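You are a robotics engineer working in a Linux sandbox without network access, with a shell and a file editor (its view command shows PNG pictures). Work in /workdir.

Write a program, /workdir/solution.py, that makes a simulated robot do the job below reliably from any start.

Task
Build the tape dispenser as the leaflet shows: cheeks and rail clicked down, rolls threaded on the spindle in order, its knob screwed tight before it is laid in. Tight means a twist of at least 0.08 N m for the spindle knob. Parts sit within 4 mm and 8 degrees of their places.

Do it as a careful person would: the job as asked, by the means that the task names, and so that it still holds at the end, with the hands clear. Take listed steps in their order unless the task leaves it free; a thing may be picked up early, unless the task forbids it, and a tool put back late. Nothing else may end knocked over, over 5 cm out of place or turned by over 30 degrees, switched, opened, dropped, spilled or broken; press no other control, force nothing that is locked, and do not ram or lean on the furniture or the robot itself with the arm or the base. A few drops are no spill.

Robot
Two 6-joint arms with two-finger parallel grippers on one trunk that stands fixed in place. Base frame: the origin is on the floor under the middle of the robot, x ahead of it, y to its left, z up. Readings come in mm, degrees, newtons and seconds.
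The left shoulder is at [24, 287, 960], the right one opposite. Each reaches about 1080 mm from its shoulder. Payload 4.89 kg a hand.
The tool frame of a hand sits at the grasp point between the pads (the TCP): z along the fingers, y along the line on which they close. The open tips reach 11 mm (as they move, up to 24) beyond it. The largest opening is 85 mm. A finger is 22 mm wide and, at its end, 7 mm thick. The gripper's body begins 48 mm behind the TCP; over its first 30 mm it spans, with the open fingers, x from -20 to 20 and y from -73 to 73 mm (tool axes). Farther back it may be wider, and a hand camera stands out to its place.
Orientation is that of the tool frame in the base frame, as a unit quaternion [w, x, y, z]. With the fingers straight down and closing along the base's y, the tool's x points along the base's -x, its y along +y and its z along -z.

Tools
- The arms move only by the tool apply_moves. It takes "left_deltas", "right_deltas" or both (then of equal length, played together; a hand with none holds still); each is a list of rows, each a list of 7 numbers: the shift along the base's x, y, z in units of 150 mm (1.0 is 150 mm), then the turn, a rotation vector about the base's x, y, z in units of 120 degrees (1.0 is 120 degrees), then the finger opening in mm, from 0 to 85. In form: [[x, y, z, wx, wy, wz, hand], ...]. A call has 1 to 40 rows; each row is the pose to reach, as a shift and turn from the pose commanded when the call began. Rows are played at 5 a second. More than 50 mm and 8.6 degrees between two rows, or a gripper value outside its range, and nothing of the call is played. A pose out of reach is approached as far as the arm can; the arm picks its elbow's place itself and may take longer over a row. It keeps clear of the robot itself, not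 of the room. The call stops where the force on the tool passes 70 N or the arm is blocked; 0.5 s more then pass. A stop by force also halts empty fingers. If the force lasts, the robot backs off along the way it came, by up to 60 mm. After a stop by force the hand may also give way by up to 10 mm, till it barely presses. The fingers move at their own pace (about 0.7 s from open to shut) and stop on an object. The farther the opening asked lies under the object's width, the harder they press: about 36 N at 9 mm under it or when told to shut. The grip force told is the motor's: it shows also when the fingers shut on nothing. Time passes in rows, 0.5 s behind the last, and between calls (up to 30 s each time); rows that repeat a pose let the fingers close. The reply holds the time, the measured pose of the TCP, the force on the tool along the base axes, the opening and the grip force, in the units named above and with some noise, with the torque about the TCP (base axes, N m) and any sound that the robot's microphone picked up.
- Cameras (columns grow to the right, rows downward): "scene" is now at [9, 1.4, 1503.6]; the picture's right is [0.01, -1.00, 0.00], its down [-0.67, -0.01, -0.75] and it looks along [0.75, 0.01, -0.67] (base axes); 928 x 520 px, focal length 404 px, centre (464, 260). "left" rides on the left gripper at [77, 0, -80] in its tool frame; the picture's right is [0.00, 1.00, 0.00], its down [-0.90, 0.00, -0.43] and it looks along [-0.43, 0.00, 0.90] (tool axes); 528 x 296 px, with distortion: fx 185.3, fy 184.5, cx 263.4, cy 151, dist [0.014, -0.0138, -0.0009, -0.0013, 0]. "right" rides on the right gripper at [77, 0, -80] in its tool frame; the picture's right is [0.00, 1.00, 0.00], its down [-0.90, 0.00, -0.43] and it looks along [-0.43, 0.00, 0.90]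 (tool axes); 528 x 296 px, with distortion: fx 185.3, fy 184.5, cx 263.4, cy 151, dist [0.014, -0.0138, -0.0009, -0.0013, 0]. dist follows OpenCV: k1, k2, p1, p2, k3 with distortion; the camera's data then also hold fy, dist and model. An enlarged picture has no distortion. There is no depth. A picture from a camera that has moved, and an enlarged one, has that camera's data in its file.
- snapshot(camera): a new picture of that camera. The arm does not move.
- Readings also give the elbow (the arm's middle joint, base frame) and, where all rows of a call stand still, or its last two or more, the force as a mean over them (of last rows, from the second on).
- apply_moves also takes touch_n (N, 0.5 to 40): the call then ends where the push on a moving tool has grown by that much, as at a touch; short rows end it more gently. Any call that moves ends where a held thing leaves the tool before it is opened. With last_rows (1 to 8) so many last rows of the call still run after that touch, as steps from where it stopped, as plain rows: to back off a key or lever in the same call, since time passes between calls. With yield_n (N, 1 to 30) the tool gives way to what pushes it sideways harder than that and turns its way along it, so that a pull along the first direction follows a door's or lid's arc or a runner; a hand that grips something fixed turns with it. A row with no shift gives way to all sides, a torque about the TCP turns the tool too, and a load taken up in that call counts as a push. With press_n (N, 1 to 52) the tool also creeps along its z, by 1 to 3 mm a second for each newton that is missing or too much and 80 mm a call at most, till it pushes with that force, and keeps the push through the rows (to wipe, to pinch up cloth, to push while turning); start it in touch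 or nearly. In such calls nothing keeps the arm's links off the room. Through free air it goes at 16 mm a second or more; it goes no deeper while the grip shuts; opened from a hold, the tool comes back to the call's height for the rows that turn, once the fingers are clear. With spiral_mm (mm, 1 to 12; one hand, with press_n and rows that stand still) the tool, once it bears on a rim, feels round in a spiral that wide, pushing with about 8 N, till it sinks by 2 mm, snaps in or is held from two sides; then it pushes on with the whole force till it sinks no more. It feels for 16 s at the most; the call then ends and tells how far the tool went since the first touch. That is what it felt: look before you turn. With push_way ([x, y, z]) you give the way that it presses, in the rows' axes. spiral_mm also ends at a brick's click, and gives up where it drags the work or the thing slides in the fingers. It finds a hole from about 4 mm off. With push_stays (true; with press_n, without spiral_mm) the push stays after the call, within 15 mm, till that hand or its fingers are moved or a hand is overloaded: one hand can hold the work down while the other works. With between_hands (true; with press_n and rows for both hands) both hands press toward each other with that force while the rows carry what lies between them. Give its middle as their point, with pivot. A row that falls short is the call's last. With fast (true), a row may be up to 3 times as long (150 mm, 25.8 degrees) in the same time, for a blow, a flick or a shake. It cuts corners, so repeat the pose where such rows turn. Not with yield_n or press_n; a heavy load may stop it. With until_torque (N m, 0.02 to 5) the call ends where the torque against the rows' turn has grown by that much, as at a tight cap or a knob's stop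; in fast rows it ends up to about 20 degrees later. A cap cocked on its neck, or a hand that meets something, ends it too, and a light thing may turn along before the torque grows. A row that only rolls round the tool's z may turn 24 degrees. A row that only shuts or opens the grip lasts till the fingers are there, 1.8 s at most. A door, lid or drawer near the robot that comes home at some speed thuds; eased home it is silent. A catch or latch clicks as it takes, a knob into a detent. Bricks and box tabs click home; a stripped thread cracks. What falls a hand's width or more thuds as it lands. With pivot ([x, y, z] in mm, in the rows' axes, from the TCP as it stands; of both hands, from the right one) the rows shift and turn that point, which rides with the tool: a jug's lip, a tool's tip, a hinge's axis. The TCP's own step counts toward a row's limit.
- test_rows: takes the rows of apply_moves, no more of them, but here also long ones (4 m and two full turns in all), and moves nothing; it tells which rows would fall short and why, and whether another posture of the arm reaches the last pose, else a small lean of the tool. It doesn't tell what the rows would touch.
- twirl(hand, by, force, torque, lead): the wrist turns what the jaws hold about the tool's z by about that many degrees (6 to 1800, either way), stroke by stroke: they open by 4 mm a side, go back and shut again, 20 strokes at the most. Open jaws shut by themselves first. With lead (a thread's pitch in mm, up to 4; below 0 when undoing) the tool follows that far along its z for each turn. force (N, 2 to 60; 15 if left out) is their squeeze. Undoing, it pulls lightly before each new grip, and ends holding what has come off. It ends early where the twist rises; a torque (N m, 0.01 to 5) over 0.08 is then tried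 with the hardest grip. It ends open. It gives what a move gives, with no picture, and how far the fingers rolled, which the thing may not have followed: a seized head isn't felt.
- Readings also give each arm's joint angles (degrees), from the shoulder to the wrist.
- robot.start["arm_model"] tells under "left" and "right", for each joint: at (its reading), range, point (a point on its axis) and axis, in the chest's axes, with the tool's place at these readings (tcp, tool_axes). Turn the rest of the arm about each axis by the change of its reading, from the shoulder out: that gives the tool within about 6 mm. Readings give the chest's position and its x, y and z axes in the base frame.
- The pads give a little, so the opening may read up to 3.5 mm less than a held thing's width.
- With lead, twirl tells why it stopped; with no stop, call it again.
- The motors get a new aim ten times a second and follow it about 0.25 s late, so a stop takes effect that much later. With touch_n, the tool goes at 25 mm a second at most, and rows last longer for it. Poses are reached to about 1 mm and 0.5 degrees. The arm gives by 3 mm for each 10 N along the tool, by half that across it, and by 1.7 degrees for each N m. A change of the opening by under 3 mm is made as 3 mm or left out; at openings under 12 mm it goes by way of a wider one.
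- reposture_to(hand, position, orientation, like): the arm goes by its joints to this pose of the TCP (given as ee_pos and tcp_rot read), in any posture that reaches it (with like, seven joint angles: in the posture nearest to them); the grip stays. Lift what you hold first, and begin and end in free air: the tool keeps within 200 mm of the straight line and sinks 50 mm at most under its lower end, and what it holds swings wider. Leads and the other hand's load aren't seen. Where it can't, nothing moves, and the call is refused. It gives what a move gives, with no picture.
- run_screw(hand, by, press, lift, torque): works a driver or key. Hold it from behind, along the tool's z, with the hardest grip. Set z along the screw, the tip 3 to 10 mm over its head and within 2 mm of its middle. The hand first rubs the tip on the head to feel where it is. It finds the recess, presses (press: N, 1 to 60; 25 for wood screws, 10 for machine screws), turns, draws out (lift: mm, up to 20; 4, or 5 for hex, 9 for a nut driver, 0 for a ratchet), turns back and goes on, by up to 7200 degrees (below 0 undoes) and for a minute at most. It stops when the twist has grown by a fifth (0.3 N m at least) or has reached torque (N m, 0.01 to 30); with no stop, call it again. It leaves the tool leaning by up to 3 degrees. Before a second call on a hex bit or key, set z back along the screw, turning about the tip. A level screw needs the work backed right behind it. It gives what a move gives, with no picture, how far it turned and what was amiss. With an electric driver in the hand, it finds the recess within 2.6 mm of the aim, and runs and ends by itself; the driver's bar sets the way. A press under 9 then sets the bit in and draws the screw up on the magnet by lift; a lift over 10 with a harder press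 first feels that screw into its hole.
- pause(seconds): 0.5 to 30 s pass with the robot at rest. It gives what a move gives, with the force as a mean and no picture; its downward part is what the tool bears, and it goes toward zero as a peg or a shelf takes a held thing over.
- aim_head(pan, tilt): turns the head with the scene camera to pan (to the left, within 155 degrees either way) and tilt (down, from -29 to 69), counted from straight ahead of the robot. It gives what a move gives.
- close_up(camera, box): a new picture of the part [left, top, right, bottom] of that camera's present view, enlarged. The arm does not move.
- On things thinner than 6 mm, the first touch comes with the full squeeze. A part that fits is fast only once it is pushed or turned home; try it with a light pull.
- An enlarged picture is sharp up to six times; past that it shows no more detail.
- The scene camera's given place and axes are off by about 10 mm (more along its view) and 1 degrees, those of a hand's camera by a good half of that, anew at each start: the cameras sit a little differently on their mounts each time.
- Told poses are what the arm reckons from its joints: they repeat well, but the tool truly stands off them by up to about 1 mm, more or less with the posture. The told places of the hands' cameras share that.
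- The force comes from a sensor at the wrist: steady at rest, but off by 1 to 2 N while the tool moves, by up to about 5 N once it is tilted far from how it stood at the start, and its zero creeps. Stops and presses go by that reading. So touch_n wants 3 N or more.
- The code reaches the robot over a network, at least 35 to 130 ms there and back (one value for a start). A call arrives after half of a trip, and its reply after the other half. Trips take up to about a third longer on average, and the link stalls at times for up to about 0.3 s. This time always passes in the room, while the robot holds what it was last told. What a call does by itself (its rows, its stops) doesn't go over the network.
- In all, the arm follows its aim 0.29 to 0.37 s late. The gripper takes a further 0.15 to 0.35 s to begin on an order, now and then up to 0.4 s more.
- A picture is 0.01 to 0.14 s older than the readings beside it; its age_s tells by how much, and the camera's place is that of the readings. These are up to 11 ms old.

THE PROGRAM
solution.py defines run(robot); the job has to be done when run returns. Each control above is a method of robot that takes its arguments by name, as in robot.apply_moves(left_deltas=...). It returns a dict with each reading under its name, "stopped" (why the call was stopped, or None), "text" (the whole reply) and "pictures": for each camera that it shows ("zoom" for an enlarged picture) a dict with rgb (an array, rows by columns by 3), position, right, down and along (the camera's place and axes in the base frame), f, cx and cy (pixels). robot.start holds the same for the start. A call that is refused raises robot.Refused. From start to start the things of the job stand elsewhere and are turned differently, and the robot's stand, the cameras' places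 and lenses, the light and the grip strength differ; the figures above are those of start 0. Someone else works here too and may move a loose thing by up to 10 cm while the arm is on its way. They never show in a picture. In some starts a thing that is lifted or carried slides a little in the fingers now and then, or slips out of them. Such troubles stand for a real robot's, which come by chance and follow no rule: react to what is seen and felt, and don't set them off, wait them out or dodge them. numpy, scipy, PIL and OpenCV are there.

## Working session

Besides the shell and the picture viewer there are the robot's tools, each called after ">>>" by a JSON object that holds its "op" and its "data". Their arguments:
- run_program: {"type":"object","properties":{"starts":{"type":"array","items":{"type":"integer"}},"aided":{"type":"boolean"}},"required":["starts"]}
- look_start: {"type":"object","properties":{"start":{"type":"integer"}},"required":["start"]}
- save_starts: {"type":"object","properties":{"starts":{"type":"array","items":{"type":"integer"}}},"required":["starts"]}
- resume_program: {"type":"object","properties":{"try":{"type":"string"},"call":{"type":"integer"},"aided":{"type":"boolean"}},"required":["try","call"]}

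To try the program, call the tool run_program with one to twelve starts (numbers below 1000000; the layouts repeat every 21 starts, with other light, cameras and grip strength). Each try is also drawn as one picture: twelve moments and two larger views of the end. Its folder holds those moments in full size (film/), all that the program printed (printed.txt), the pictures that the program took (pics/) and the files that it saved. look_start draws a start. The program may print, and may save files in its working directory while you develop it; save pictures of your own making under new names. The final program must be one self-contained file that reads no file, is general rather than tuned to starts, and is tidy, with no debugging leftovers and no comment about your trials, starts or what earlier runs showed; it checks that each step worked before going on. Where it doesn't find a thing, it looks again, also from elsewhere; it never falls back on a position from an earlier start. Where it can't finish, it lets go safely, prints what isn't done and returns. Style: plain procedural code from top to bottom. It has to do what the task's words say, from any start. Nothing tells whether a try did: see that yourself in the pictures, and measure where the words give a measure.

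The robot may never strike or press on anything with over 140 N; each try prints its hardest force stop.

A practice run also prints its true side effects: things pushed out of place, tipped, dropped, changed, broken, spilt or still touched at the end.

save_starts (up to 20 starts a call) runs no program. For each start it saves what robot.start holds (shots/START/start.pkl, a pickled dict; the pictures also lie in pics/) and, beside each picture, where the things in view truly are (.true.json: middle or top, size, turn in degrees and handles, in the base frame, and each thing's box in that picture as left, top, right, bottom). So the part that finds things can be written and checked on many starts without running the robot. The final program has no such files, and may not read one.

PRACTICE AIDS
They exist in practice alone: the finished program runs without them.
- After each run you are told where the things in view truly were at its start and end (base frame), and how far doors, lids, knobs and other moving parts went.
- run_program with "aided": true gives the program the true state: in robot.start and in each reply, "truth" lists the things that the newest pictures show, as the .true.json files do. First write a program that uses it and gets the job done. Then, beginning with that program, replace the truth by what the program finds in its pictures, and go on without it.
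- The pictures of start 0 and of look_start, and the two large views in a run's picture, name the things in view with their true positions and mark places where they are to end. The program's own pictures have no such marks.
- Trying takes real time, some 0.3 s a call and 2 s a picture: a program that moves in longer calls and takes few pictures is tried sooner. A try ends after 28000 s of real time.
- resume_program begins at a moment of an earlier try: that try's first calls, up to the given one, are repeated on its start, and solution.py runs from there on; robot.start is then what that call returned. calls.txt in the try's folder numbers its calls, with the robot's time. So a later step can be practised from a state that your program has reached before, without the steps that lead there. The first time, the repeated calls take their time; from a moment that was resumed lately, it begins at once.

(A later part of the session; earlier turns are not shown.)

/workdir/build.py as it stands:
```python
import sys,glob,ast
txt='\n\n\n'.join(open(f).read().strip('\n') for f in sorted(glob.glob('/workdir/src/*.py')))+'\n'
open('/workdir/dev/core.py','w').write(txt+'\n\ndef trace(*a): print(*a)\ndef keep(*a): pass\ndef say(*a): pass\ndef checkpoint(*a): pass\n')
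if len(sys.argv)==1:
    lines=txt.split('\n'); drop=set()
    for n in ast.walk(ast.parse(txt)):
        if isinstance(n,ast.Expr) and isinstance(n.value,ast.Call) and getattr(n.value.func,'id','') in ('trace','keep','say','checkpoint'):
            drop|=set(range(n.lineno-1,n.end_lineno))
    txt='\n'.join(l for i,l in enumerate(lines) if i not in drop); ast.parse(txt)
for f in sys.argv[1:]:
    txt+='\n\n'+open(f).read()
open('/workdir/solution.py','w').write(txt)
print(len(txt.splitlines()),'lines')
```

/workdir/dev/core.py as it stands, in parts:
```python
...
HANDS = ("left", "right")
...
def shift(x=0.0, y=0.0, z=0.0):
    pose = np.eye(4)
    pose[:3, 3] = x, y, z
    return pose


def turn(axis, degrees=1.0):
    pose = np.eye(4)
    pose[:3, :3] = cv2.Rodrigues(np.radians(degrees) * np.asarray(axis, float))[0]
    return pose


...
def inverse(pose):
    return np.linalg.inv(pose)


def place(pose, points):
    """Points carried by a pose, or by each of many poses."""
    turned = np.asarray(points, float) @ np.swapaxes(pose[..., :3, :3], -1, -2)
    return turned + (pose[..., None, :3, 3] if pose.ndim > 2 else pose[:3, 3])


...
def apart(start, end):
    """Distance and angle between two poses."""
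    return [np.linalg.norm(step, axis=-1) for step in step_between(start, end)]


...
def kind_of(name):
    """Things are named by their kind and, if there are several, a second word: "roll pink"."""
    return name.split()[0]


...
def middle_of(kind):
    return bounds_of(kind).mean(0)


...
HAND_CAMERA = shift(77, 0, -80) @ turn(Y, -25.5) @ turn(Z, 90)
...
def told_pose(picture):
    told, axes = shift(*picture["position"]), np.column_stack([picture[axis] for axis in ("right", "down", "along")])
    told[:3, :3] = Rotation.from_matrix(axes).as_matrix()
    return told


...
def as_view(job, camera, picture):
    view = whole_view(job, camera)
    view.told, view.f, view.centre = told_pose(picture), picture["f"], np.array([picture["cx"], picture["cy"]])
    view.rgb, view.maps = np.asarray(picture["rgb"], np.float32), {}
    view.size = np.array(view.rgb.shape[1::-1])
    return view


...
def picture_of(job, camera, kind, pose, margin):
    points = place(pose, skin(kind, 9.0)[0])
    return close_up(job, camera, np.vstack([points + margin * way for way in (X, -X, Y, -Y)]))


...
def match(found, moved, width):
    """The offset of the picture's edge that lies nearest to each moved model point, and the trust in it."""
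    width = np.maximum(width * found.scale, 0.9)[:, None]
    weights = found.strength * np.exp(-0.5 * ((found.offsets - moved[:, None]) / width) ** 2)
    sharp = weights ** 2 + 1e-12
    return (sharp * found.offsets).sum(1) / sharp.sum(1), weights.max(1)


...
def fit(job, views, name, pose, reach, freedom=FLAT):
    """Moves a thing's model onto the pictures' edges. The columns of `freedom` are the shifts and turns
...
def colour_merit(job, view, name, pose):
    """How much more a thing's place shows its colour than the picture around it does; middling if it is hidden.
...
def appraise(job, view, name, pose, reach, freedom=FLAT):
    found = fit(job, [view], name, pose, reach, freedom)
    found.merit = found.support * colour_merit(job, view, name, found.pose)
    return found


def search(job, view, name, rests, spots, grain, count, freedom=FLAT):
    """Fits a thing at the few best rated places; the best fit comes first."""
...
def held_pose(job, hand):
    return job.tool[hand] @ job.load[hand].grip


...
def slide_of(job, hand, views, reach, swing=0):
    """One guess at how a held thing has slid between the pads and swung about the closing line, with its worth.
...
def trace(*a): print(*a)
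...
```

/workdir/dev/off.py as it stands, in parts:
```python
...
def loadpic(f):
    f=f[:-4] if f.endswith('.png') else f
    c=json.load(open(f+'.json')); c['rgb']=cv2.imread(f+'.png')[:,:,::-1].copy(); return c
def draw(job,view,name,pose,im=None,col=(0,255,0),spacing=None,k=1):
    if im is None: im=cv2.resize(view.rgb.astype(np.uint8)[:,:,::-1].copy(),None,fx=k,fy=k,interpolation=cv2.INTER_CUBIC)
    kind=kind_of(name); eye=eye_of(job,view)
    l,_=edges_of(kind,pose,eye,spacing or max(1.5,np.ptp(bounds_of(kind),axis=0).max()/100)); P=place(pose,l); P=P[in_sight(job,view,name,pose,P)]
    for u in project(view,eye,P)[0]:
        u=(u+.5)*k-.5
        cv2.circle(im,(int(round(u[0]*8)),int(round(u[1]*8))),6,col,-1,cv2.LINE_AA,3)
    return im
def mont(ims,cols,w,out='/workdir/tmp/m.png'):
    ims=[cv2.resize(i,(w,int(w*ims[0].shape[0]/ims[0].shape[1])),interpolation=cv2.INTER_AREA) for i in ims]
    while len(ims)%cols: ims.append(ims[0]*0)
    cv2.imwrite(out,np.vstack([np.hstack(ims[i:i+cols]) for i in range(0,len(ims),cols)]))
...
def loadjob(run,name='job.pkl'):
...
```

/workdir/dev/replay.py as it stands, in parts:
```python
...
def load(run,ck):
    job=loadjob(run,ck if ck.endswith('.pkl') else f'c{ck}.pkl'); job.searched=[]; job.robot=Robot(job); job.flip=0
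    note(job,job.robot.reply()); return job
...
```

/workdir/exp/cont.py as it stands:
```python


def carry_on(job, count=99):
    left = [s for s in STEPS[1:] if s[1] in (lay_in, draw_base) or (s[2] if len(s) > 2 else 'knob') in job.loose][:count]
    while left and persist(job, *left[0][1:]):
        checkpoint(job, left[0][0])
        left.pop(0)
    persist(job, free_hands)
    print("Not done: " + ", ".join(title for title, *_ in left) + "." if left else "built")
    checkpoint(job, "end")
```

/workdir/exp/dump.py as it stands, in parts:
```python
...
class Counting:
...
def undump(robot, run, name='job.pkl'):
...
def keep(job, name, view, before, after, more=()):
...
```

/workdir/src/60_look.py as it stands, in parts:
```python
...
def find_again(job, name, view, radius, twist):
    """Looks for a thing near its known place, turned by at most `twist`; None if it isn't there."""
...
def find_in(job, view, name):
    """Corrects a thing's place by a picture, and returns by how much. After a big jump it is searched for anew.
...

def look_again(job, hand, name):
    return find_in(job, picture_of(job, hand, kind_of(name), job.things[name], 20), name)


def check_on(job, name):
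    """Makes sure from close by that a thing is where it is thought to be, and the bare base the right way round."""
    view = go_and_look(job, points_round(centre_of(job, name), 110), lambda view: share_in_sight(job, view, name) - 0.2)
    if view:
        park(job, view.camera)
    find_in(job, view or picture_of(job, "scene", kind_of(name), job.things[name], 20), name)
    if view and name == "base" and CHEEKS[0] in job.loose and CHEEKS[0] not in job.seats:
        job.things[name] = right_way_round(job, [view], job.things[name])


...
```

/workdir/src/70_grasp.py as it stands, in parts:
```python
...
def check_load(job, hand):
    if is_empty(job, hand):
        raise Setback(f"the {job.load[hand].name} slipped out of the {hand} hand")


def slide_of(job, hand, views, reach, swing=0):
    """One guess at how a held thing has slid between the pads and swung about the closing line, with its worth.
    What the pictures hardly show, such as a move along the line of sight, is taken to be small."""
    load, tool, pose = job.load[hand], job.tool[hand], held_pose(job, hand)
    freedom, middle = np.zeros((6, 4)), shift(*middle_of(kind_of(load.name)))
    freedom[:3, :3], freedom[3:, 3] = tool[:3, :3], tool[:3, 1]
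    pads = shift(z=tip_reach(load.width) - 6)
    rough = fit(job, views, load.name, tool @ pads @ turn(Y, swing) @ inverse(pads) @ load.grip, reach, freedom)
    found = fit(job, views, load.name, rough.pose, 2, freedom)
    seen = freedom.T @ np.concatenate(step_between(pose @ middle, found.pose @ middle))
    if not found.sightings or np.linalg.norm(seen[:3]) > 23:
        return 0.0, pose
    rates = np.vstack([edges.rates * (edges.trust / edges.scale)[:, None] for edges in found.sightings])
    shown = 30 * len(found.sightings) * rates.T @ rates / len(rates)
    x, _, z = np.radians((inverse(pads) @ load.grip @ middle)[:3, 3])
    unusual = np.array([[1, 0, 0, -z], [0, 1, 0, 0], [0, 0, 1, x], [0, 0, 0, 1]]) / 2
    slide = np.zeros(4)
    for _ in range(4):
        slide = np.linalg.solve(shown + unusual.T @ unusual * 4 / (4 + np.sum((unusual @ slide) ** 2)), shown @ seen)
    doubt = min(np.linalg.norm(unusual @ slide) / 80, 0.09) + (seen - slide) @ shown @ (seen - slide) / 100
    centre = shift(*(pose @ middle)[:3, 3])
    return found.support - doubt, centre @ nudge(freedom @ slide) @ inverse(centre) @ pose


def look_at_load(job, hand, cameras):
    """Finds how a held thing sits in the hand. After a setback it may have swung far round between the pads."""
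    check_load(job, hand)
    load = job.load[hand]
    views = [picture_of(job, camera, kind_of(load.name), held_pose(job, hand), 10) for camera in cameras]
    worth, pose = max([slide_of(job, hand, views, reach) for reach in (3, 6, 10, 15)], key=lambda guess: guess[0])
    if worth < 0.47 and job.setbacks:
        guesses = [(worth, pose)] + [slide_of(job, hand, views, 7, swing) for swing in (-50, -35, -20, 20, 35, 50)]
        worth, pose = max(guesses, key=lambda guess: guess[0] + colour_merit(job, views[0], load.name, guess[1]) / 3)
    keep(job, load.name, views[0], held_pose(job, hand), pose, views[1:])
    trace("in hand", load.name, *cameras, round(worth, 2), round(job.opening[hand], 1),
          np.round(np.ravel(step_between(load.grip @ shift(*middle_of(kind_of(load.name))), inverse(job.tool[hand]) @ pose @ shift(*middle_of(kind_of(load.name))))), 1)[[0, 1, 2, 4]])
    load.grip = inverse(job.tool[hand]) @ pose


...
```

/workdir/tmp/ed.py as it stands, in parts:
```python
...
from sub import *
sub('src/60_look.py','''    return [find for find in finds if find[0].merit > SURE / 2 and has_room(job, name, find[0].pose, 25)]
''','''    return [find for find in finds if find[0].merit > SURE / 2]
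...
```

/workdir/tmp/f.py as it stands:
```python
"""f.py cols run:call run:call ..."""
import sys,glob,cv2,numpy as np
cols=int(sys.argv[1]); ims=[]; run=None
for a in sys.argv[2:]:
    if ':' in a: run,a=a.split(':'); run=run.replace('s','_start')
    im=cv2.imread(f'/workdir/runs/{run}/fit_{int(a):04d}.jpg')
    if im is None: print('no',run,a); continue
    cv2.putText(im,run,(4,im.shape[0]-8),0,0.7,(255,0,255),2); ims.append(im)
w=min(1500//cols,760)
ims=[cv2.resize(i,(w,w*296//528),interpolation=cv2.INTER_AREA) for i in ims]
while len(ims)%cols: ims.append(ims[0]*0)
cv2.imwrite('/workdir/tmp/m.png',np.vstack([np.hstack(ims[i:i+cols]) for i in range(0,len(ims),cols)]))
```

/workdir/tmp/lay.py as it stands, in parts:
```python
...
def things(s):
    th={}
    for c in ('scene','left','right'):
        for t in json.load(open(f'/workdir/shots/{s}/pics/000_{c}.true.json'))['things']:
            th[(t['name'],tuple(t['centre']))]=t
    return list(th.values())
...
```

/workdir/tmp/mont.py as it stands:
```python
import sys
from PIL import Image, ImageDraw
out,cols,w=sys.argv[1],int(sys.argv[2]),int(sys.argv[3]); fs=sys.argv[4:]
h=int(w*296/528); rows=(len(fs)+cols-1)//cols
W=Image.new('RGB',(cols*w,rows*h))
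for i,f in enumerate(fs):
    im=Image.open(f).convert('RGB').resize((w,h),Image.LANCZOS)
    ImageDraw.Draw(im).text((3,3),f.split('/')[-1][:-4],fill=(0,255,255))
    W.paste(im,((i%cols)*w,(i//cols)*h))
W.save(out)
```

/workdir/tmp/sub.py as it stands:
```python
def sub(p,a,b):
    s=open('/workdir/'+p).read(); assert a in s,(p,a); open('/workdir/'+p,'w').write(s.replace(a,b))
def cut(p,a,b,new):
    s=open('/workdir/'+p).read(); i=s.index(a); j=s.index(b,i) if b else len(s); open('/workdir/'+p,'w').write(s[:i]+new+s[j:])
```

>>> {"op": "run_program", "data": {"starts": [439,426]}}

```text
start 439: the program ran to its end; ended at 1095 s after 369 calls; force stops 0; side effects: none; picture: runs/047_start439/film.png
truly, at the start (base frame, mm): dispenser base middle [767.0, 10.0, 755.0], turned 36.0 degrees; tape spindle middle [628.0, -70.0, 809.0], turned 3.0 degrees; pink tape roll middle [524.0, -115.0, 747.0], turned -48.0 degrees; orange tape roll middle [404.0, -76.0, 747.0], turned -125.0 degrees; yellow tape roll middle [567.0, -225.0, 747.0], turned -136.0 degrees; green tape roll middle [482.0, -19.0, 747.0], turned -139.0 degrees; teal tape roll middle [597.0, 116.0, 747.0], turned -45.0 degrees; purple tape roll middle [622.0, -167.0, 747.0], turned -95.0 degrees; dispenser cheek middle [590.0, 14.0, 747.0], turned -172.0 degrees; dispenser cheek middle [669.0, 193.0, 747.0], turned 142.0 degrees; tape rail middle [678.0, 88.0, 747.0], turned 66.0 degrees; spindle knob middle [560.0, -30.0, 756.0], turned 54.0 degrees; leaflet middle [844.0, -194.0, 873.0], turned -135.0 degrees; red pen barrel middle [852.0, 279.0, 805.0], turned 135.0 degrees; green ink cartridge middle [817.0, 315.0, 775.0], turned 135.0 degrees; blue pen barrel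 middle [887.0, 315.0, 805.0], turned 135.0 degrees
truly, at the end (base frame, mm): dispenser base middle [766.0, 10.0, 755.0], turned 36.0 degrees; tape spindle middle [752.0, 11.0, 797.0], turned 126.0 degrees; pink tape roll middle [729.0, -6.0, 796.0], turned -54.0 degrees; orange tape roll middle [741.0, 3.0, 796.0], turned -54.0 degrees; yellow tape roll middle [755.0, 13.0, 796.0], turned -55.0 degrees; green tape roll middle [767.0, 22.0, 796.0], turned -55.0 degrees; teal tape roll middle [780.0, 31.0, 796.0], turned 126.0 degrees; purple tape roll middle [792.0, 40.0, 796.0], turned -55.0 degrees; dispenser cheek middle [713.0, -16.0, 787.0], turned -144.0 degrees; dispenser cheek middle [809.0, 52.0, 787.0], turned -144.0 degrees; tape rail middle [786.0, -17.0, 773.0], turned 36.0 degrees; spindle knob middle [812.0, 54.0, 797.0], turned -54.0 degrees
Setback: the roll pink is not where it was.
The tape dispenser is built.

start 426: the program ran to its end; ended at 1315 s after 405 calls; force stops 0; side effects: none; picture: runs/047_start426/film.png
truly, at the start (base frame, mm): dispenser base middle [671.0, -1.0, 755.0], turned -136.0 degrees; tape spindle middle [785.0, 122.0, 809.0], turned -61.0 degrees; pink tape roll middle [374.0, 37.0, 747.0], turned -136.0 degrees; orange tape roll middle [366.0, -44.0, 747.0], turned 37.0 degrees; yellow tape roll middle [505.0, -182.0, 747.0], turned 92.0 degrees; green tape roll middle [509.0, -47.0, 747.0], turned 150.0 degrees; teal tape roll middle [470.0, 56.0, 747.0], turned -8.0 degrees; purple tape roll middle [564.0, -140.0, 747.0], turned 141.0 degrees; dispenser cheek middle [886.0, 197.0, 747.0], turned 44.0 degrees; dispenser cheek middle [523.0, 195.0, 747.0], turned 169.0 degrees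; tape rail middle [575.0, 47.0, 747.0], turned 48.0 degrees; spindle knob middle [623.0, 156.0, 756.0], turned -26.0 degrees; red pen barrel middle [781.0, 350.0, 805.0], turned 135.0 degrees; leaflet middle [773.0, -123.0, 873.0], turned -135.0 degrees; green ink cartridge middle [746.0, 385.0, 775.0], turned 135.0 degrees; blue pen barrel middle [817.0, 385.0, 805.0], turned 135.0 degrees
truly, at the end (base frame, mm): dispenser base middle [671.0, -1.0, 755.0], turned -137.0 degrees; tape spindle middle [686.0, 0.0, 797.0], turned -47.0 degrees; pink tape roll middle [707.0, 20.0, 796.0], turned -46.0 degrees; orange tape roll middle [696.0, 9.0, 796.0], turned 134.0 degrees; yellow tape roll middle [684.0, -3.0, 796.0], turned 134.0 degrees; green tape roll middle [672.0, -13.0, 796.0], turned 134.0 degrees; teal tape roll middle [661.0, -24.0, 796.0], turned -47.0 degrees; purple tape roll middle [650.0, -34.0, 796.0], turned -46.0 degrees; dispenser cheek middle [721.0, 33.0, 787.0], turned 43.0 degrees; dispenser cheek middle [635.0, -48.0, 787.0], turned 43.0 degrees; tape rail middle [648.0, 23.0, 773.0], turned -137.0 degrees; spindle knob middle [633.0, -51.0, 797.0], turned -47.0 degrees
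Setback: the roll pink is not where it was.
Setback: the spindle is not where it was.
Setback: the spindle is not where it was.
The tape dispenser is built.
```

```bash
cd /workdir && cat tmp/s.sh; bash tmp/s.sh 047_start426 4 6 | cut -c1-170 | head -70; grep -n "lay in" -A16 runs/047_start439/trace.txt | cut -c1-150; cat dev/replay.py
```

```text
#!/bin/bash
# s.sh RUN [before] [after]: the trace round setbacks
grep -v " again \| candidate " /workdir/runs/$1/trace.txt | sed -e 's/the commanded pose.*</</' -e 's/ T \[[^]]*\]//' -e 's/the force on the tool changed by as much as was asked/touch/' | grep -B${2:-6} -A${3:-3} "Setback\|BUG" | cut -c1-190
160 look spindle [-0.2 -0.1] [0.73 0.8 ]
164 in hand spindle left 0.51 27.9 [ 0.6  0.3 -0.7  0.7]
166 touch True 2.4
169 roll pink left 30 0.94
172 Setback the roll pink is not where it was < thread_roll take reach_for look_again find_in
188 found roll pink [374.  37. 740.] 0.54
189 roll pink left 30 1.15
191 look roll pink [0.8 1.4] [0.8 0.8]
193 look roll pink [1.5 1.4] [0.8  0.81]
197 in hand roll pink left 0.37 44.0 [ 0.8  0.2 -0.2 -0.1]
198 look spindle [-1.3 -0.3] [0.8 0.8]
--
341 ===== screw the knob tight robot time 1023.3 cpu 199
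346 cradle [[36.5, -250.4, 60.0], [-82.0, -250.4, -58.5]]
346 lay in right 45 0.7
348 look spindle [-0.8 -0.6] [0.76 0.8 ]
350 Setback the spindle is not where it was < lay_in take reach_for look_again find_in
362 found spindle [506. 174. 740.] 0.35
363 cradle [[36.5, -250.3, 59.7], [-82.0, -250.3, -58.8]]
363 lay in right 45 0.87
365 look spindle [-0.8 -0.3] [0.76 0.8 ]
367 Setback the spindle is not where it was < lay_in take reach_for look_again find_in
379 found spindle [507. 174. 740.] 0.35
380 cradle [[36.5, -250.2, 59.4], [-82.0, -250.2, -59.1]]
380 lay in left 90 1.1
383 look spindle [-3.9 -0.2] [0.2  0.81]
385 look spindle [-2.9  0.2] [0.49 0.81]
389 in hand spindle left 0.5 44.0 [ 0.6  0.1  1.1 -0.3]
404:341 lay in left -45 0.83
405-343 again spindle left 0.48 0.35
406-343 look spindle [-2.  -0.6] [0.14 0.8 ]
407-345 again spindle left 0.57 0.38
408-345 look spindle [-1.9  0.2] [0.01 0.8 ]
409-349 in hand spindle left 0.56 44.2 [ 0.   1.2 -2.   0.5]
410-350 again base left 0.52 0.34
411-350 look base [-1.8 -1.8] [0.81 0.82]
412-353 again base right 0.55 0.33
413-354 in hand spindle right 0.59 44.2 [ 0.7 -2.4  2.3 -0.5]
414-354 aside [ 0.5 -3.   0. ] [-0.8 -0.4  0.2] 0.86
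415-358 touch True 0.4
416-360 touch True -0.3
417-365 again base left 0.59 0.32
418-365 look base [-0.1 -1. ] [0.79 0.8 ]
419-368 again spindle right 0.52 0.33
420-368 look spindle [-2.6 -2.7] [0.85 0.86]
"""replay.py RUN CKPT [nsteps]: kinematic replay from a checkpoint"""
import sys; sys.path.insert(0,'/workdir/dev'); sys.path.insert(0,'/workdir/tmp')
from dry import *
from h5 import why
def load(run,ck):
    job=loadjob(run,ck if ck.endswith('.pkl') else f'c{ck}.pkl'); job.searched=[]; job.robot=Robot(job); job.flip=0
    note(job,job.robot.reply()); return job
def todo(job):
    return [s for s in core.STEPS[2:] if s[1] is core.lay_in or (s[2] if len(s)>2 else 'knob') in job.loose]
def loud():
    fw=core.find_way
    def f(job,hand,goal):
        try: return fw(job,hand,goal)
        except Setback:
            for T in (job.tool[hand],goal): print(np.round(T[:3,3]),np.round(T[:3,2],2),np.round(joints_for(hand,T)),why(job,hand,T,job.opening[hand],(),job.load[hand]))
            import traceback; print([x.name for x in traceback.extract_stack()]); raise
    core.find_way=f
if __name__=='__main__':
    out=stub(); loud(); job=load(sys.argv[1],sys.argv[2]); core.ATTEMPTS=2
    for title,step,*names in todo(job)[:int(sys.argv[3]) if len(sys.argv)>3 else 99]:
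        if not core.persist(job,step,*names): print('FAILED',title); break
    print(' | '.join(out))
```

```bash
cd /workdir && python tmp/f.py 3 047s426:172 348 350 365 367 160; grep -E "^(172|350|367) " runs/047_start426/trace.txt | cut -c1-150; sed -n 1,1p tmp/f.py; grep -E "^1[5-7][0-9] " runs/047_start426/trace.txt | grep -v scene | cut -c1-120 | head -20; grep "Setback" -B3 -A3 runs/047_start439/trace.txt | cut -c1-150
```

```text
172 again roll pink left 0.35 0.06
172 Setback the roll pink is not where it was < thread_roll take reach_for look_again find_in
350 again spindle right 0.25 0.01
350 Setback the spindle is not where it was < lay_in take reach_for look_again find_in
367 again spindle right 0.23 0.01
367 Setback the spindle is not where it was < lay_in take reach_for look_again find_in
"""f.py cols run:call run:call ..."""
151 again base left 0.44 0.33
151 look base [-0.1  0.3] [0.74 0.8 ]
151 ===== click rail down robot time 422.2 cpu 128
155 move aside spindle left 0 [506. 174. 740.] [0. 0. 1.]
158 again spindle left 0.5 0.45
158 look spindle [-1.3 -0.1] [0.77 0.8 ]
160 again spindle left 0.45 0.4
160 look spindle [-0.2 -0.1] [0.73 0.8 ]
164 in hand spindle left 0.51 27.9 [ 0.6  0.3 -0.7  0.7]
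166 touch True 2.4
169 roll pink left 30 0.94
172 again roll pink left 0.35 0.06
172 Setback the roll pink is not where it was < thread_roll take reach_for look_again find_in
161 again roll purple scene 0.47 0.39
161 roll pink right 30 0.93
164 again roll pink right 0.02 0.0
164 Setback the roll pink is not where it was < thread_roll take reach_for look_again find_in
174 candidate roll pink 1.15 0.43 0.19 [875. 277. 762.] [0. 1. 0.]
174 candidate roll pink 1.15 0.22 0.09 [895. 274. 762.] [0. 1. 0.]
174 candidate roll pink 1.0 0.44 0.2 [884. 275. 769.] [0.93 0.37 0.01]
```

View /workdir/tmp/m.png

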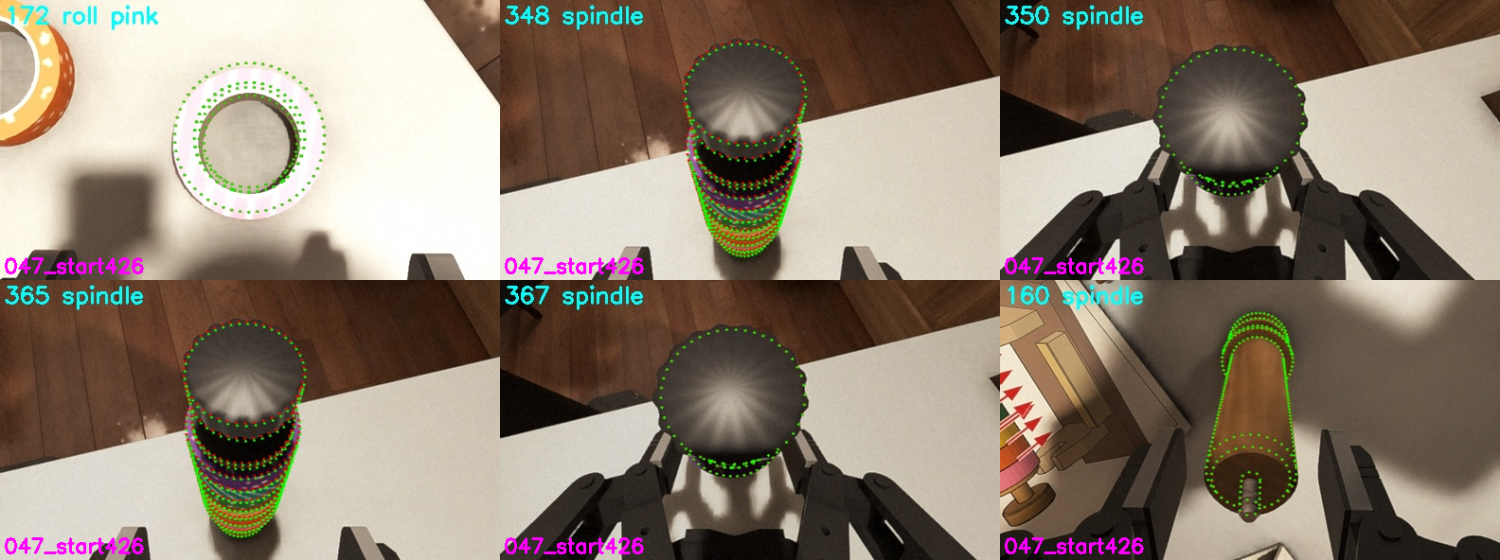

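```bash
cd /workdir && cat > tmp/d11.py <<'EOF'
import sys,re,os; sys.path.insert(0,'/workdir/dev')
from replay import *
core.trace=lambda *a: None
for d in sorted(glob.glob('/workdir/runs/0[34][0-9]_*')):
    run=os.path.basename(d)
    if run<'032' or not os.path.exists(d+'/trace.txt'): continue
    L=open(d+'/trace.txt').read().split('\n')
    for i,l in enumerate(L):
        m=re.match(r'(\d+) Setback the (.+) is not where it was',l)
        if not m: continue
        f=f'v{int(m[1]):04d}.pkl'; name=m[2]
        if not os.path.exists(d+'/'+f): print(run,l[:60],'no file'); continue
        job=loadjob(run,f); e=job.extra; job.things[name]=e['before']; view=e['view']
        u=appraise(job,view,name,e['before'],4)
        nxt=next((x for x in L[i:] if f' found {name} [' in x),None)
        at=np.array(re.search(r'\[(.*?)\]',nxt)[1].split(),float) if nxt else np.full(3,np.nan)
        print(run,m[1],name,view.camera,'best',L[i-1].split()[-2:] if ' again ' in L[i-1] else L[i-2].split()[-2:],'unmoved %.2f %.2f off %.1f'%(u.support,u.merit,apart(u.pose,e['before'])[0]),'really moved %.0f'%np.linalg.norm(at-e['before'][:3,3]))
EOF
python tmp/d11.py
```

```text
032_start0 308 spindle left best ['0.38', '0.01'] unmoved 0.22 0.01 off 3.6 really moved 53
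032_start12 363 spindle right best ['0.36', '0.0'] unmoved 0.36 0.11 off 1.4 really moved 1
033_start11 51 cheek one left best ['0.24', '0.01'] unmoved 0.24 0.01 off 1.8 really moved 68
033_start5 123 rail right best ['0.05', '0.0'] unmoved 0.05 0.00 off 2.1 really moved 85
033_start7 104 rail left best ['0.38', '0.0'] unmoved 0.38 0.00 off 1.4 really moved 437
034_start2 41 cheek one left best ['0.27', '0.02'] unmoved 0.27 0.02 off 1.7 really moved 63
034_start8 78 cheek two left best ['0.1', '0.01'] unmoved 0.10 0.01 off 1.6 really moved 57
036_start36 248 roll teal left best ['0.19', '0.0'] unmoved 0.19 0.00 off 2.9 really moved 89
037_start106 167 roll pink right best ['0.21', '0.0'] unmoved 0.21 0.00 off 3.9 really moved 79
037_start109 144 cheek two left best ['0.34', '0.08'] unmoved 0.34 0.08 off 7.4 really moved 46
037_start122 194 roll pink right best ['0.33', '0.05'] unmoved 0.33 0.03 off 2.9 really moved 2
037_start124 275 knob right best ['0.29', '0.01'] unmoved 0.29 0.01 off 0.6 really moved 54
039_start109 75 cheek two left best ['0.6', '0.37'] unmoved 0.46 0.19 off 1.7 really moved 38
039_start203 192 roll orange left best ['0.25', '0.0'] unmoved 0.25 0.00 off 8.0 really moved 94
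039_start240 196 roll orange right best ['0.04', '0.0'] unmoved 0.04 0.00 off 1.4 really moved 93
040_start302 167 roll pink right best ['0.25', '0.01'] unmoved 0.25 0.01 off 2.3 really moved 4
040_start302 263 roll orange right best ['0.33', '0.02'] unmoved 0.33 0.02 off 3.0 really moved 4
040_start305 244 roll teal right best ['0.38', '0.0'] unmoved 0.38 0.00 off 1.8 really moved 98
040_start307 165 roll pink left best ['0.3', '0.06'] unmoved 0.31 0.04 off 0.8 really moved 0
047_start426 172 roll pink left best ['0.35', '0.06'] unmoved 0.35 0.06 off 2.2 really moved 1
047_start426 350 spindle right best ['0.25', '0.01'] unmoved 0.25 0.01 off 2.7 really moved 1
047_start426 367 spindle right best ['0.23', '0.01'] unmoved 0.23 0.01 off 2.6 really moved 1
047_start439 164 roll pink right best ['0.02', '0.0'] unmoved 0.02 0.00 off 0.5 really moved 73
```

```bash
cd /workdir && cat > tmp/d12.py <<'EOF'
import sys,re,os; sys.path.insert(0,'/workdir/dev')
from replay import *
np.set_printoptions(suppress=True,linewidth=200)
def setup(n):
    job=loadjob('047_start439','v0349.pkl'); job.lenses=job.lenses
    pic=loadpic(f'/workdir/runs/046_start439/pics/{n}_zoom')
    job.tool['left']=told_pose(pic)@inverse(HAND_CAMERA)
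    return job,as_view(job,'left',pic)
if __name__=='__main__':
  ims=[]
  for n in (370,400,429,460):
    job,view=setup(n); load=job.load['left']; g0=load.grip; out=[]
    for along in (0,-8,-16,-24,-32):
        for reach in (3,6,10,15) if along==0 else (6,):
            load.grip=g0@shift(z=along); view.loads={'spindle':held_pose(job,'left')}
            w,p=slide_of(job,'left',[view],reach)
            d=place(inverse(job.tool['left']@g0)@p,middle_of('spindle'))-middle_of('spindle')
            print(n,along,reach,round(w,2),round(colour_merit(job,view,'spindle',p),2),d.round(1),apart(job.tool['left']@g0,p)[1].round(1))
            out.append((w,p))
    load.grip=g0
    ims.append(draw(job,view,'spindle',max(out,key=lambda o:o[0])[1],draw(job,view,'spindle',max(out[:4],key=lambda o:o[0])[1],col=(0,0,255),k=1.5),k=1.5))
  mont(ims,2,780)
EOF
python tmp/d12.py
```

```text
370 0 3 0.39 0.0 [0.5 2.5 4.3] 2.1
370 0 6 0.33 0.0 [ 1.1 -2.4  3. ] 5.9
370 0 10 0.33 0.0 [ 1.1 -2.4  3. ] 5.9
370 0 15 0.4 0.0 [ 0.8  4.3 -9.5] 1.6
370 -8 6 0.45 0.0 [  0.6   3.2 -10.2] 0.3
370 -16 6 0.38 0.0 [  1.1  -0.5 -12.5] 2.0
370 -24 6 0.52 0.65 [  0.6   3.1 -25.3] 0.2
370 -32 6 0.41 0.6 [  1.   -0.7 -28. ] 1.9
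400 0 3 0.32 0.0 [ 1.2 -1.6  3.5] 4.9
400 0 6 0.38 0.0 [ 1.7 -0.4  5.2] 0.7
400 0 10 0.35 0.0 [ 1.3 -2.7  3.9] 1.4
400 0 15 0.38 0.0 [ 0.6  3.4 -9.5] 1.5
400 -8 6 0.42 0.0 [ 0.6  2.3 -9.9] 0.6
400 -16 6 0.32 0.0 [  1.4  -1.9 -11.3] 2.2
400 -24 6 0.51 0.67 [  0.6   3.  -25.1] 0.1
400 -32 6 0.41 0.61 [  1.   -1.  -28.1] 1.2
429 0 3 0.22 0.0 [ 0. -0.  0.] 0.3
429 0 6 0.39 0.0 [0.6 0.8 4.9] 0.6
429 0 10 0.31 0.0 [ 0.8 -5.5  1.8] 8.0
429 0 15 0.4 0.0 [ 0.6  4.  -9.3] 1.8
429 -8 6 0.44 0.0 [ 0.5  2.5 -9.9] 0.5
429 -16 6 0.35 0.0 [  0.9  -1.9 -12.2] 1.1
429 -24 6 0.52 0.68 [  0.6   3.2 -24.9] 0.2
429 -32 6 0.39 0.6 [  0.9  -0.9 -27.9] 1.8
460 0 3 0.39 0.0 [0.6 3.1 4.5] 1.8
460 0 6 0.32 0.0 [ 1.  -0.2  5.2] 0.9
460 0 10 0.38 0.0 [0.6 3.1 4.4] 1.8
460 0 15 0.43 0.05 [ 0.6  4.5 -9.9] 0.1
460 -8 6 0.47 0.05 [  0.6   3.8 -10.2] 0.7
460 -16 6 0.46 0.06 [  0.6   3.6 -10.5] 1.3
460 -24 6 0.55 0.69 [  0.6   4.1 -25.1] 0.6
460 -32 6 0.53 0.69 [  0.6   4.3 -25.2] 0.6
```

View /workdir/tmp/m.png

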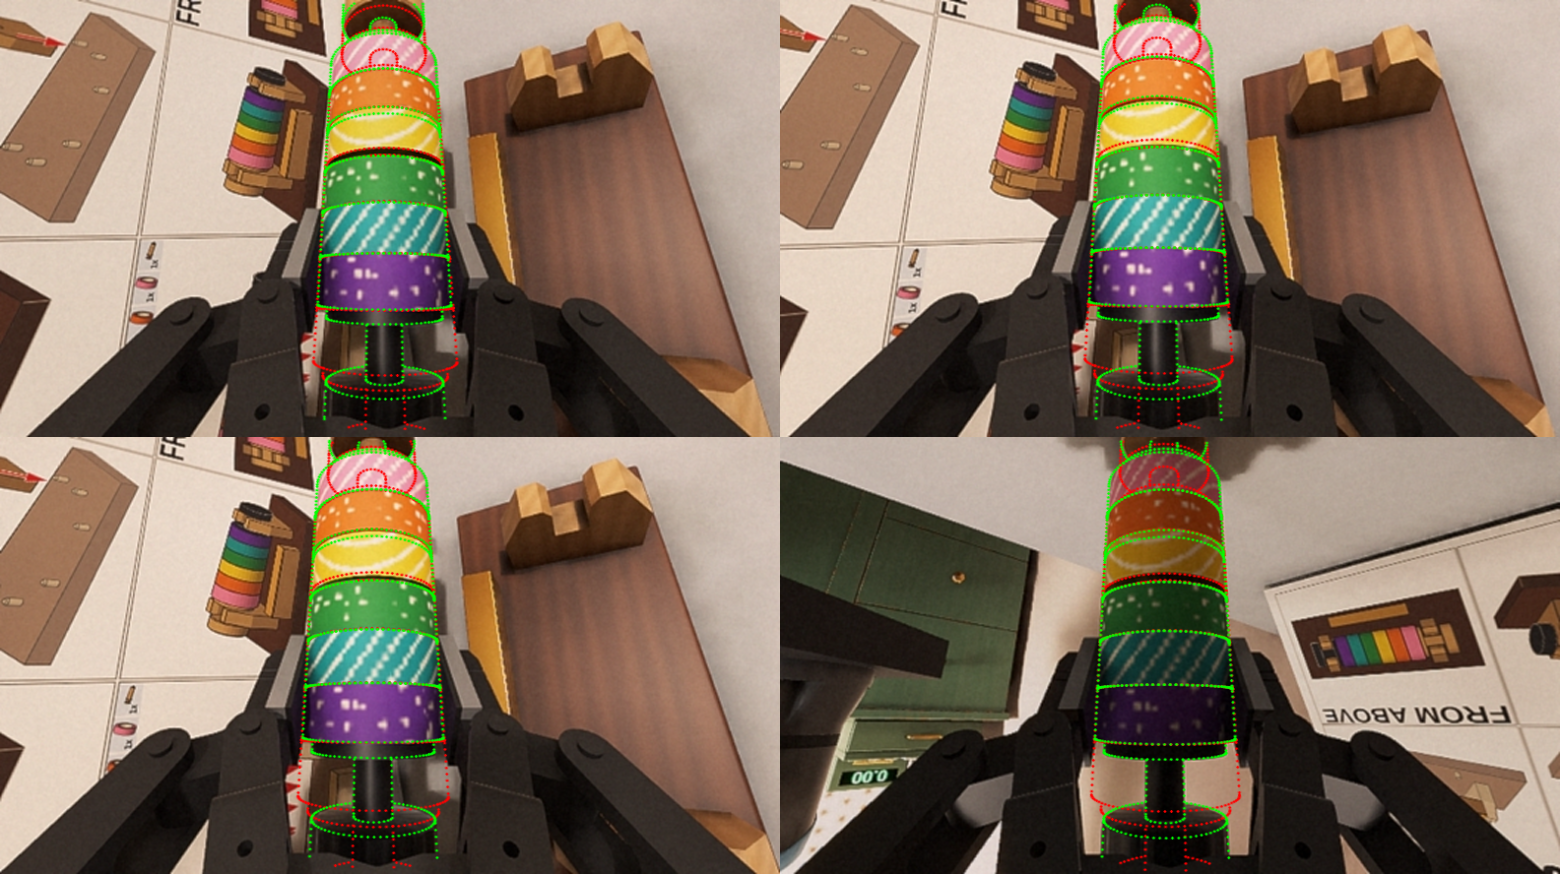

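```bash
cd /workdir && cat > tmp/p1.py <<'EOF'
import sys; sys.path.insert(0,'/workdir/tmp')
from sub import *
sub('src/70_grasp.py','def slide_of(job, hand, views, reach, swing=0):','def slide_of(job, hand, views, reach, swing=0, along=0):')
sub('src/70_grasp.py','''    rough = fit(job, views, load.name, tool @ pads @ turn(Y, swing) @ inverse(pads) @ load.grip, reach, freedom)
    found = fit(job, views, load.name, rough.pose, 2, freedom)
''','''    start = tool @ pads @ turn(Y, swing) @ inverse(pads) @ load.grip @ shift(z=along)
    found = fit(job, views, load.name, fit(job, views, load.name, start, reach, freedom).pose, 2, freedom)
''')
sub('src/70_grasp.py','np.linalg.norm(seen[:3]) > 23:','np.linalg.norm(seen[:3]) > 23 + abs(along):')
cut('src/70_grasp.py','def look_at_load(','    keep(job, load.name, views[0]','''def look_at_load(job, hand, cameras):
    """Finds how a held thing sits in the hand. The spindle may have slid by a roll or two, which only the colours
    show; after a setback anything may have swung far round between the pads."""
    check_load(job, hand)
    load = job.load[hand]
    views = [picture_of(job, camera, kind_of(load.name), held_pose(job, hand), 10) for camera in cameras]
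    guesses = [max([slide_of(job, hand, views, reach) for reach in (3, 6, 10, 15)], key=lambda guess: guess[0])]
    if guesses[0][0] < 0.47 and job.setbacks:
        guesses += [slide_of(job, hand, views, 7, swing) for swing in (-50, -35, -20, 20, 35, 50)]
    if load.name == "spindle":
        guesses += [slide_of(job, hand, views, 6, 0, along) for along in (-35, -30, -25, -20, -15, -10, 10, 15, 20)]
    worth, pose = max(guesses, key=lambda guess: guess[0] + colour_merit(job, views[0], load.name, guess[1]) / 3)
''')
cut('src/60_look.py','def look_again(','def check_on(','''def look_again(job, hand, name):
    """After a setback the thing has just been checked on, so its faint outline in the right place will do."""
    view = picture_of(job, hand, kind_of(name), job.things[name], 20)
    if job.setbacks and not find_again(job, name, view, 24, 0):
        if fit(job, [view], name, job.things[name], 4).support > 0.2:
            return 0.0
    return find_in(job, view, name)


''')
EOF
python tmp/p1.py && python build.py exp/dump.py && cat > tmp/d13.py <<'EOF'
import sys,re,os; sys.path.insert(0,'/workdir/tmp')
from d12 import *
core.trace=lambda *a: print(*a,end=' '); core.keep=lambda *a: None; core.check_load=lambda *a: None
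for n in (370,400,429,460):
    job,view=setup(n); core.picture_of=lambda *a: view; t=time.time(); core.look_at_load(job,'left',['left']); print(round(time.time()-t,1))
for d in sorted(glob.glob('/workdir/runs/0[34][0-9]_*')):
    run=os.path.basename(d)
    if run<'036' or not os.path.exists(d+'/trace.txt'): continue
    for l in open(d+'/trace.txt'):
        m=re.match(r'(\d+) in hand spindle (left|right) ([\d.]+) [\d.]+ (.*)',l)
        if not m: continue
        job=loadjob(run,f'v{int(m[1]):04d}.pkl'); e=job.extra; view=e['view']
        hand=[h for h in HANDS if job.load[h]][0]; core.picture_of=lambda *a: view; core.trace=lambda *a: None
        core.look_at_load(job,hand,[view.camera]); dd,da=apart(held_pose(job,hand),e['after'])
        print(run,m[1],m[3],m[4],'CHANGED %.1f %.1f'%(dd,da)) if dd>1 else print('.',end='',flush=True)
EOF
python tmp/d13.py
```

```text
2495 lines
in hand spindle left 0.45 44.2 [20.5  0.7 14.9 -0.3] 8.4
in hand spindle left 0.45 44.2 [20.3  0.7 14.7 -0.9] 7.5
in hand spindle left 0.45 44.2 [20.3  0.6 14.5 -0.8] 7.5
in hand spindle left 0.49 44.2 [21.   0.6 14.3  0.3] 7.1
.......................................................
```

```bash
cd /workdir && cat > tmp/p1.py <<'EOF'
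import sys; sys.path.insert(0,'/workdir/tmp')
from sub import *
sub('src/70_grasp.py','''    if load.name == "spindle":
        guesses +=''','''    if load.name == "spindle" and colour_merit(job, views[0], load.name, guesses[0][1]) < 0.35:
        guesses +=''')
EOF
python tmp/p1.py; ls runs/047_start439/c3*.pkl; cat > exp/e.py <<'EOF'


def run(robot):
    global take
    job = undump(Counting(robot), '047_start439', 'c337.pkl')
    tk, count = take, [0]
    def take(job, hand, name, grasp):
        count[0] += 1
        if count[0] > 1: return tk(job, hand, name, grasp)
        tk(job, hand, name, SimpleNamespace(**dict(vars(grasp), hold=shift(z=25) @ grasp.hold)))
        job.load[hand].grip = job.load[hand].grip @ shift(z=25)
    carry_on(job, 2)
EOF
grep "=====" runs/047_start439/trace.txt | tail -3
```

```text
runs/047_start439/c33.pkl
runs/047_start439/c336.pkl
runs/047_start439/c368.pkl
336 ===== screw the knob tight robot time 1002.0 cpu 174
368 ===== lay the spindle in robot time 1091.9 cpu 193
369 ===== end robot time 1095.3 cpu 193
```

```bash
cd /workdir && sed -i 's/c337/c336/' exp/e.py && python build.py exp/dump.py exp/cont.py exp/e.py
```

```text
2521 lines
```

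>>> {"op": "resume_program", "data": {"try": "047_start439", "call": 336}}

```text
start 439: the program ran to its end; ended at 1113 s after 40 calls; force stops 0; side effects: none; picture: runs/048_start439/film.png
truly, at the start (base frame, mm): dispenser base middle [767.0, 10.0, 755.0], turned 36.0 degrees; tape spindle middle [628.0, -70.0, 809.0], turned 3.0 degrees; pink tape roll middle [524.0, -115.0, 747.0], turned -48.0 degrees; orange tape roll middle [404.0, -76.0, 747.0], turned -125.0 degrees; yellow tape roll middle [567.0, -225.0, 747.0], turned -136.0 degrees; green tape roll middle [482.0, -19.0, 747.0], turned -139.0 degrees; teal tape roll middle [597.0, 116.0, 747.0], turned -45.0 degrees; purple tape roll middle [622.0, -167.0, 747.0], turned -95.0 degrees; dispenser cheek middle [590.0, 14.0, 747.0], turned -172.0 degrees; dispenser cheek middle [669.0, 193.0, 747.0], turned 142.0 degrees; tape rail middle [678.0, 88.0, 747.0], turned 66.0 degrees; spindle knob middle [560.0, -30.0, 756.0], turned 54.0 degrees; leaflet middle [844.0, -194.0, 873.0], turned -135.0 degrees; red pen barrel middle [852.0, 279.0, 805.0], turned 135.0 degrees; green ink cartridge middle [817.0, 315.0, 775.0], turned 135.0 degrees; blue pen barrel middle [887.0, 315.0, 805.0], turned 135.0 degrees
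truly, at the end (base frame, mm): dispenser base middle [767.0, 10.0, 755.0], turned 35.0 degrees; tape spindle middle [752.0, 11.0, 797.0], turned 125.0 degrees; pink tape roll middle [729.0, -5.0, 796.0], turned -55.0 degrees; orange tape roll middle [741.0, 3.0, 796.0], turned -55.0 degrees; yellow tape roll middle [753.0, 12.0, 796.0], turned -55.0 degrees; green tape roll middle [767.0, 22.0, 796.0], turned -55.0 degrees; teal tape roll middle [780.0, 31.0, 796.0], turned 126.0 degrees; purple tape roll middle [792.0, 39.0, 796.0], turned -55.0 degrees; dispenser cheek middle [713.0, -16.0, 787.0], turned -144.0 degrees; dispenser cheek middle [809.0, 52.0, 787.0], turned -144.0 degrees; tape rail middle [786.0, -17.0, 773.0], turned 36.0 degrees; spindle knob middle [812.0, 54.0, 797.0], turned -54.0 degrees
built
```

```bash
cd /workdir && grep -v "again" runs/048_start439/trace.txt | cut -c1-150 | tail -16; P=runs/046_start426/pics; ls $P/*.png | xargs -n1 basename | awk -F_ '$1>225 && $1<300' | tr '\n' ' '; sed -n 226,262p runs/046_start426/calls.txt | awk '{printf "%s:%s:%s ",$1,$2,substr($4,1,2)}'
```

```text
347 lay in left -45 0.83
349 look spindle [-2.4 -0.3] [0.27 0.8 ]
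351 look spindle [-2.3 -0.2] [0.08 0.8 ]
355 in hand spindle left 0.41 43.5 [17.6  2.2 14.9 -0.7]
356 look base [-1.6 -1.5] [0.8  0.81]
360 in hand spindle right 0.51 43.5 [ 0.7 -3.3  3.3  0.6]
360 aside [ 0.4 -3.3  0. ] [-0.6 -1.  -0.7] 0.86
364 touch True 8.2
365 press 8 F [-7.1, 2.5, 5.6] T [0.14, -0.03, 0.28] gap 43.5 
365 pressed to 1.5
367 touch True 2.0
372 look base [0.9 0.5] [0.8 0.8]
375 look spindle [ 0.9 -2.4] [0.69 0.82]
375 cradle [[0.0, -0.6, -1.2], [0.0, -0.6, -1.2]]
375 ===== lay the spindle in robot time 1109.9 cpu 30
376 ===== end robot time 1113.1 cpu 30
228_zoom.png 230_zoom.png 234_zoom.png 243_zoom.png 245_zoom.png 249_zoom.png 250_zoom.png 259_zoom.png 260_zoom.png 261_zoom.png 263_zoom.png 265_zoom.png 269_zoom.png 270_zoom.png 281_zoom.png 282_zoom.png 283_zoom.png 285_zoom.png 287_zoom.png 291_zoom.png 294_zoom.png 296_scene.png 297_zoom.png 298_zoom.png 299_zoom.png 226:645.3:cl 227:645.4:cl 228:651.6:ap 229:651.7:cl 230:656.2:ap 231:656.3:cl 232:658.2:ap 233:660.3:ap 234:665.4:ap 235:665.5:cl 236:666.0:cl 237:667.4:ap 238:668.5:ap 239:669.6:pa 240:672.5:ap 241:674.0:ap 242:676.7:ap 243:678.8:pa 244:682.2:ap 245:686.5:ap 246:686.6:cl 247:686.7:cl 248:686.8:cl 249:694.6:ap 250:694.6:cl 251:701.6:ap 252:701.6:cl 253:709.9:ap 254:713.9:ap 255:714.0:cl 256:722.4:ap 257:727.2:ap 258:727.2:cl 259:736.2:ap 260:736.3:sn 261:737.8:cl 262:737.9:cl 
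```

```bash
cd /workdir && P=runs/046_start426/pics; python tmp/mont.py tmp/m.png 3 480 $P/263_zoom.png $P/265_zoom.png $P/269_zoom.png $P/270_zoom.png $P/285_zoom.png $P/287_zoom.png $P/291_zoom.png $P/294_zoom.png $P/283_zoom.png; sed -n 262,285p runs/046_start426/calls.txt | awk '{printf "%s:%s:%s ",$1,$2,substr($4,1,2)}'
```

```text
262:737.9:cl 263:737.9:cl 264:741.1:ap 265:745.6:ap 266:745.7:cl 267:750.2:ap 268:750.3:cl 269:751.9:ap 270:754.1:ap 271:759.6:ap 272:759.7:cl 273:760.2:cl 274:761.6:ap 275:762.7:ap 276:763.8:pa 277:769.1:ap 278:770.9:ap 279:773.6:ap 280:778.1:ap 281:778.2:cl 282:778.3:cl 283:778.4:cl 284:785.0:ap 285:785.0:cl 
```

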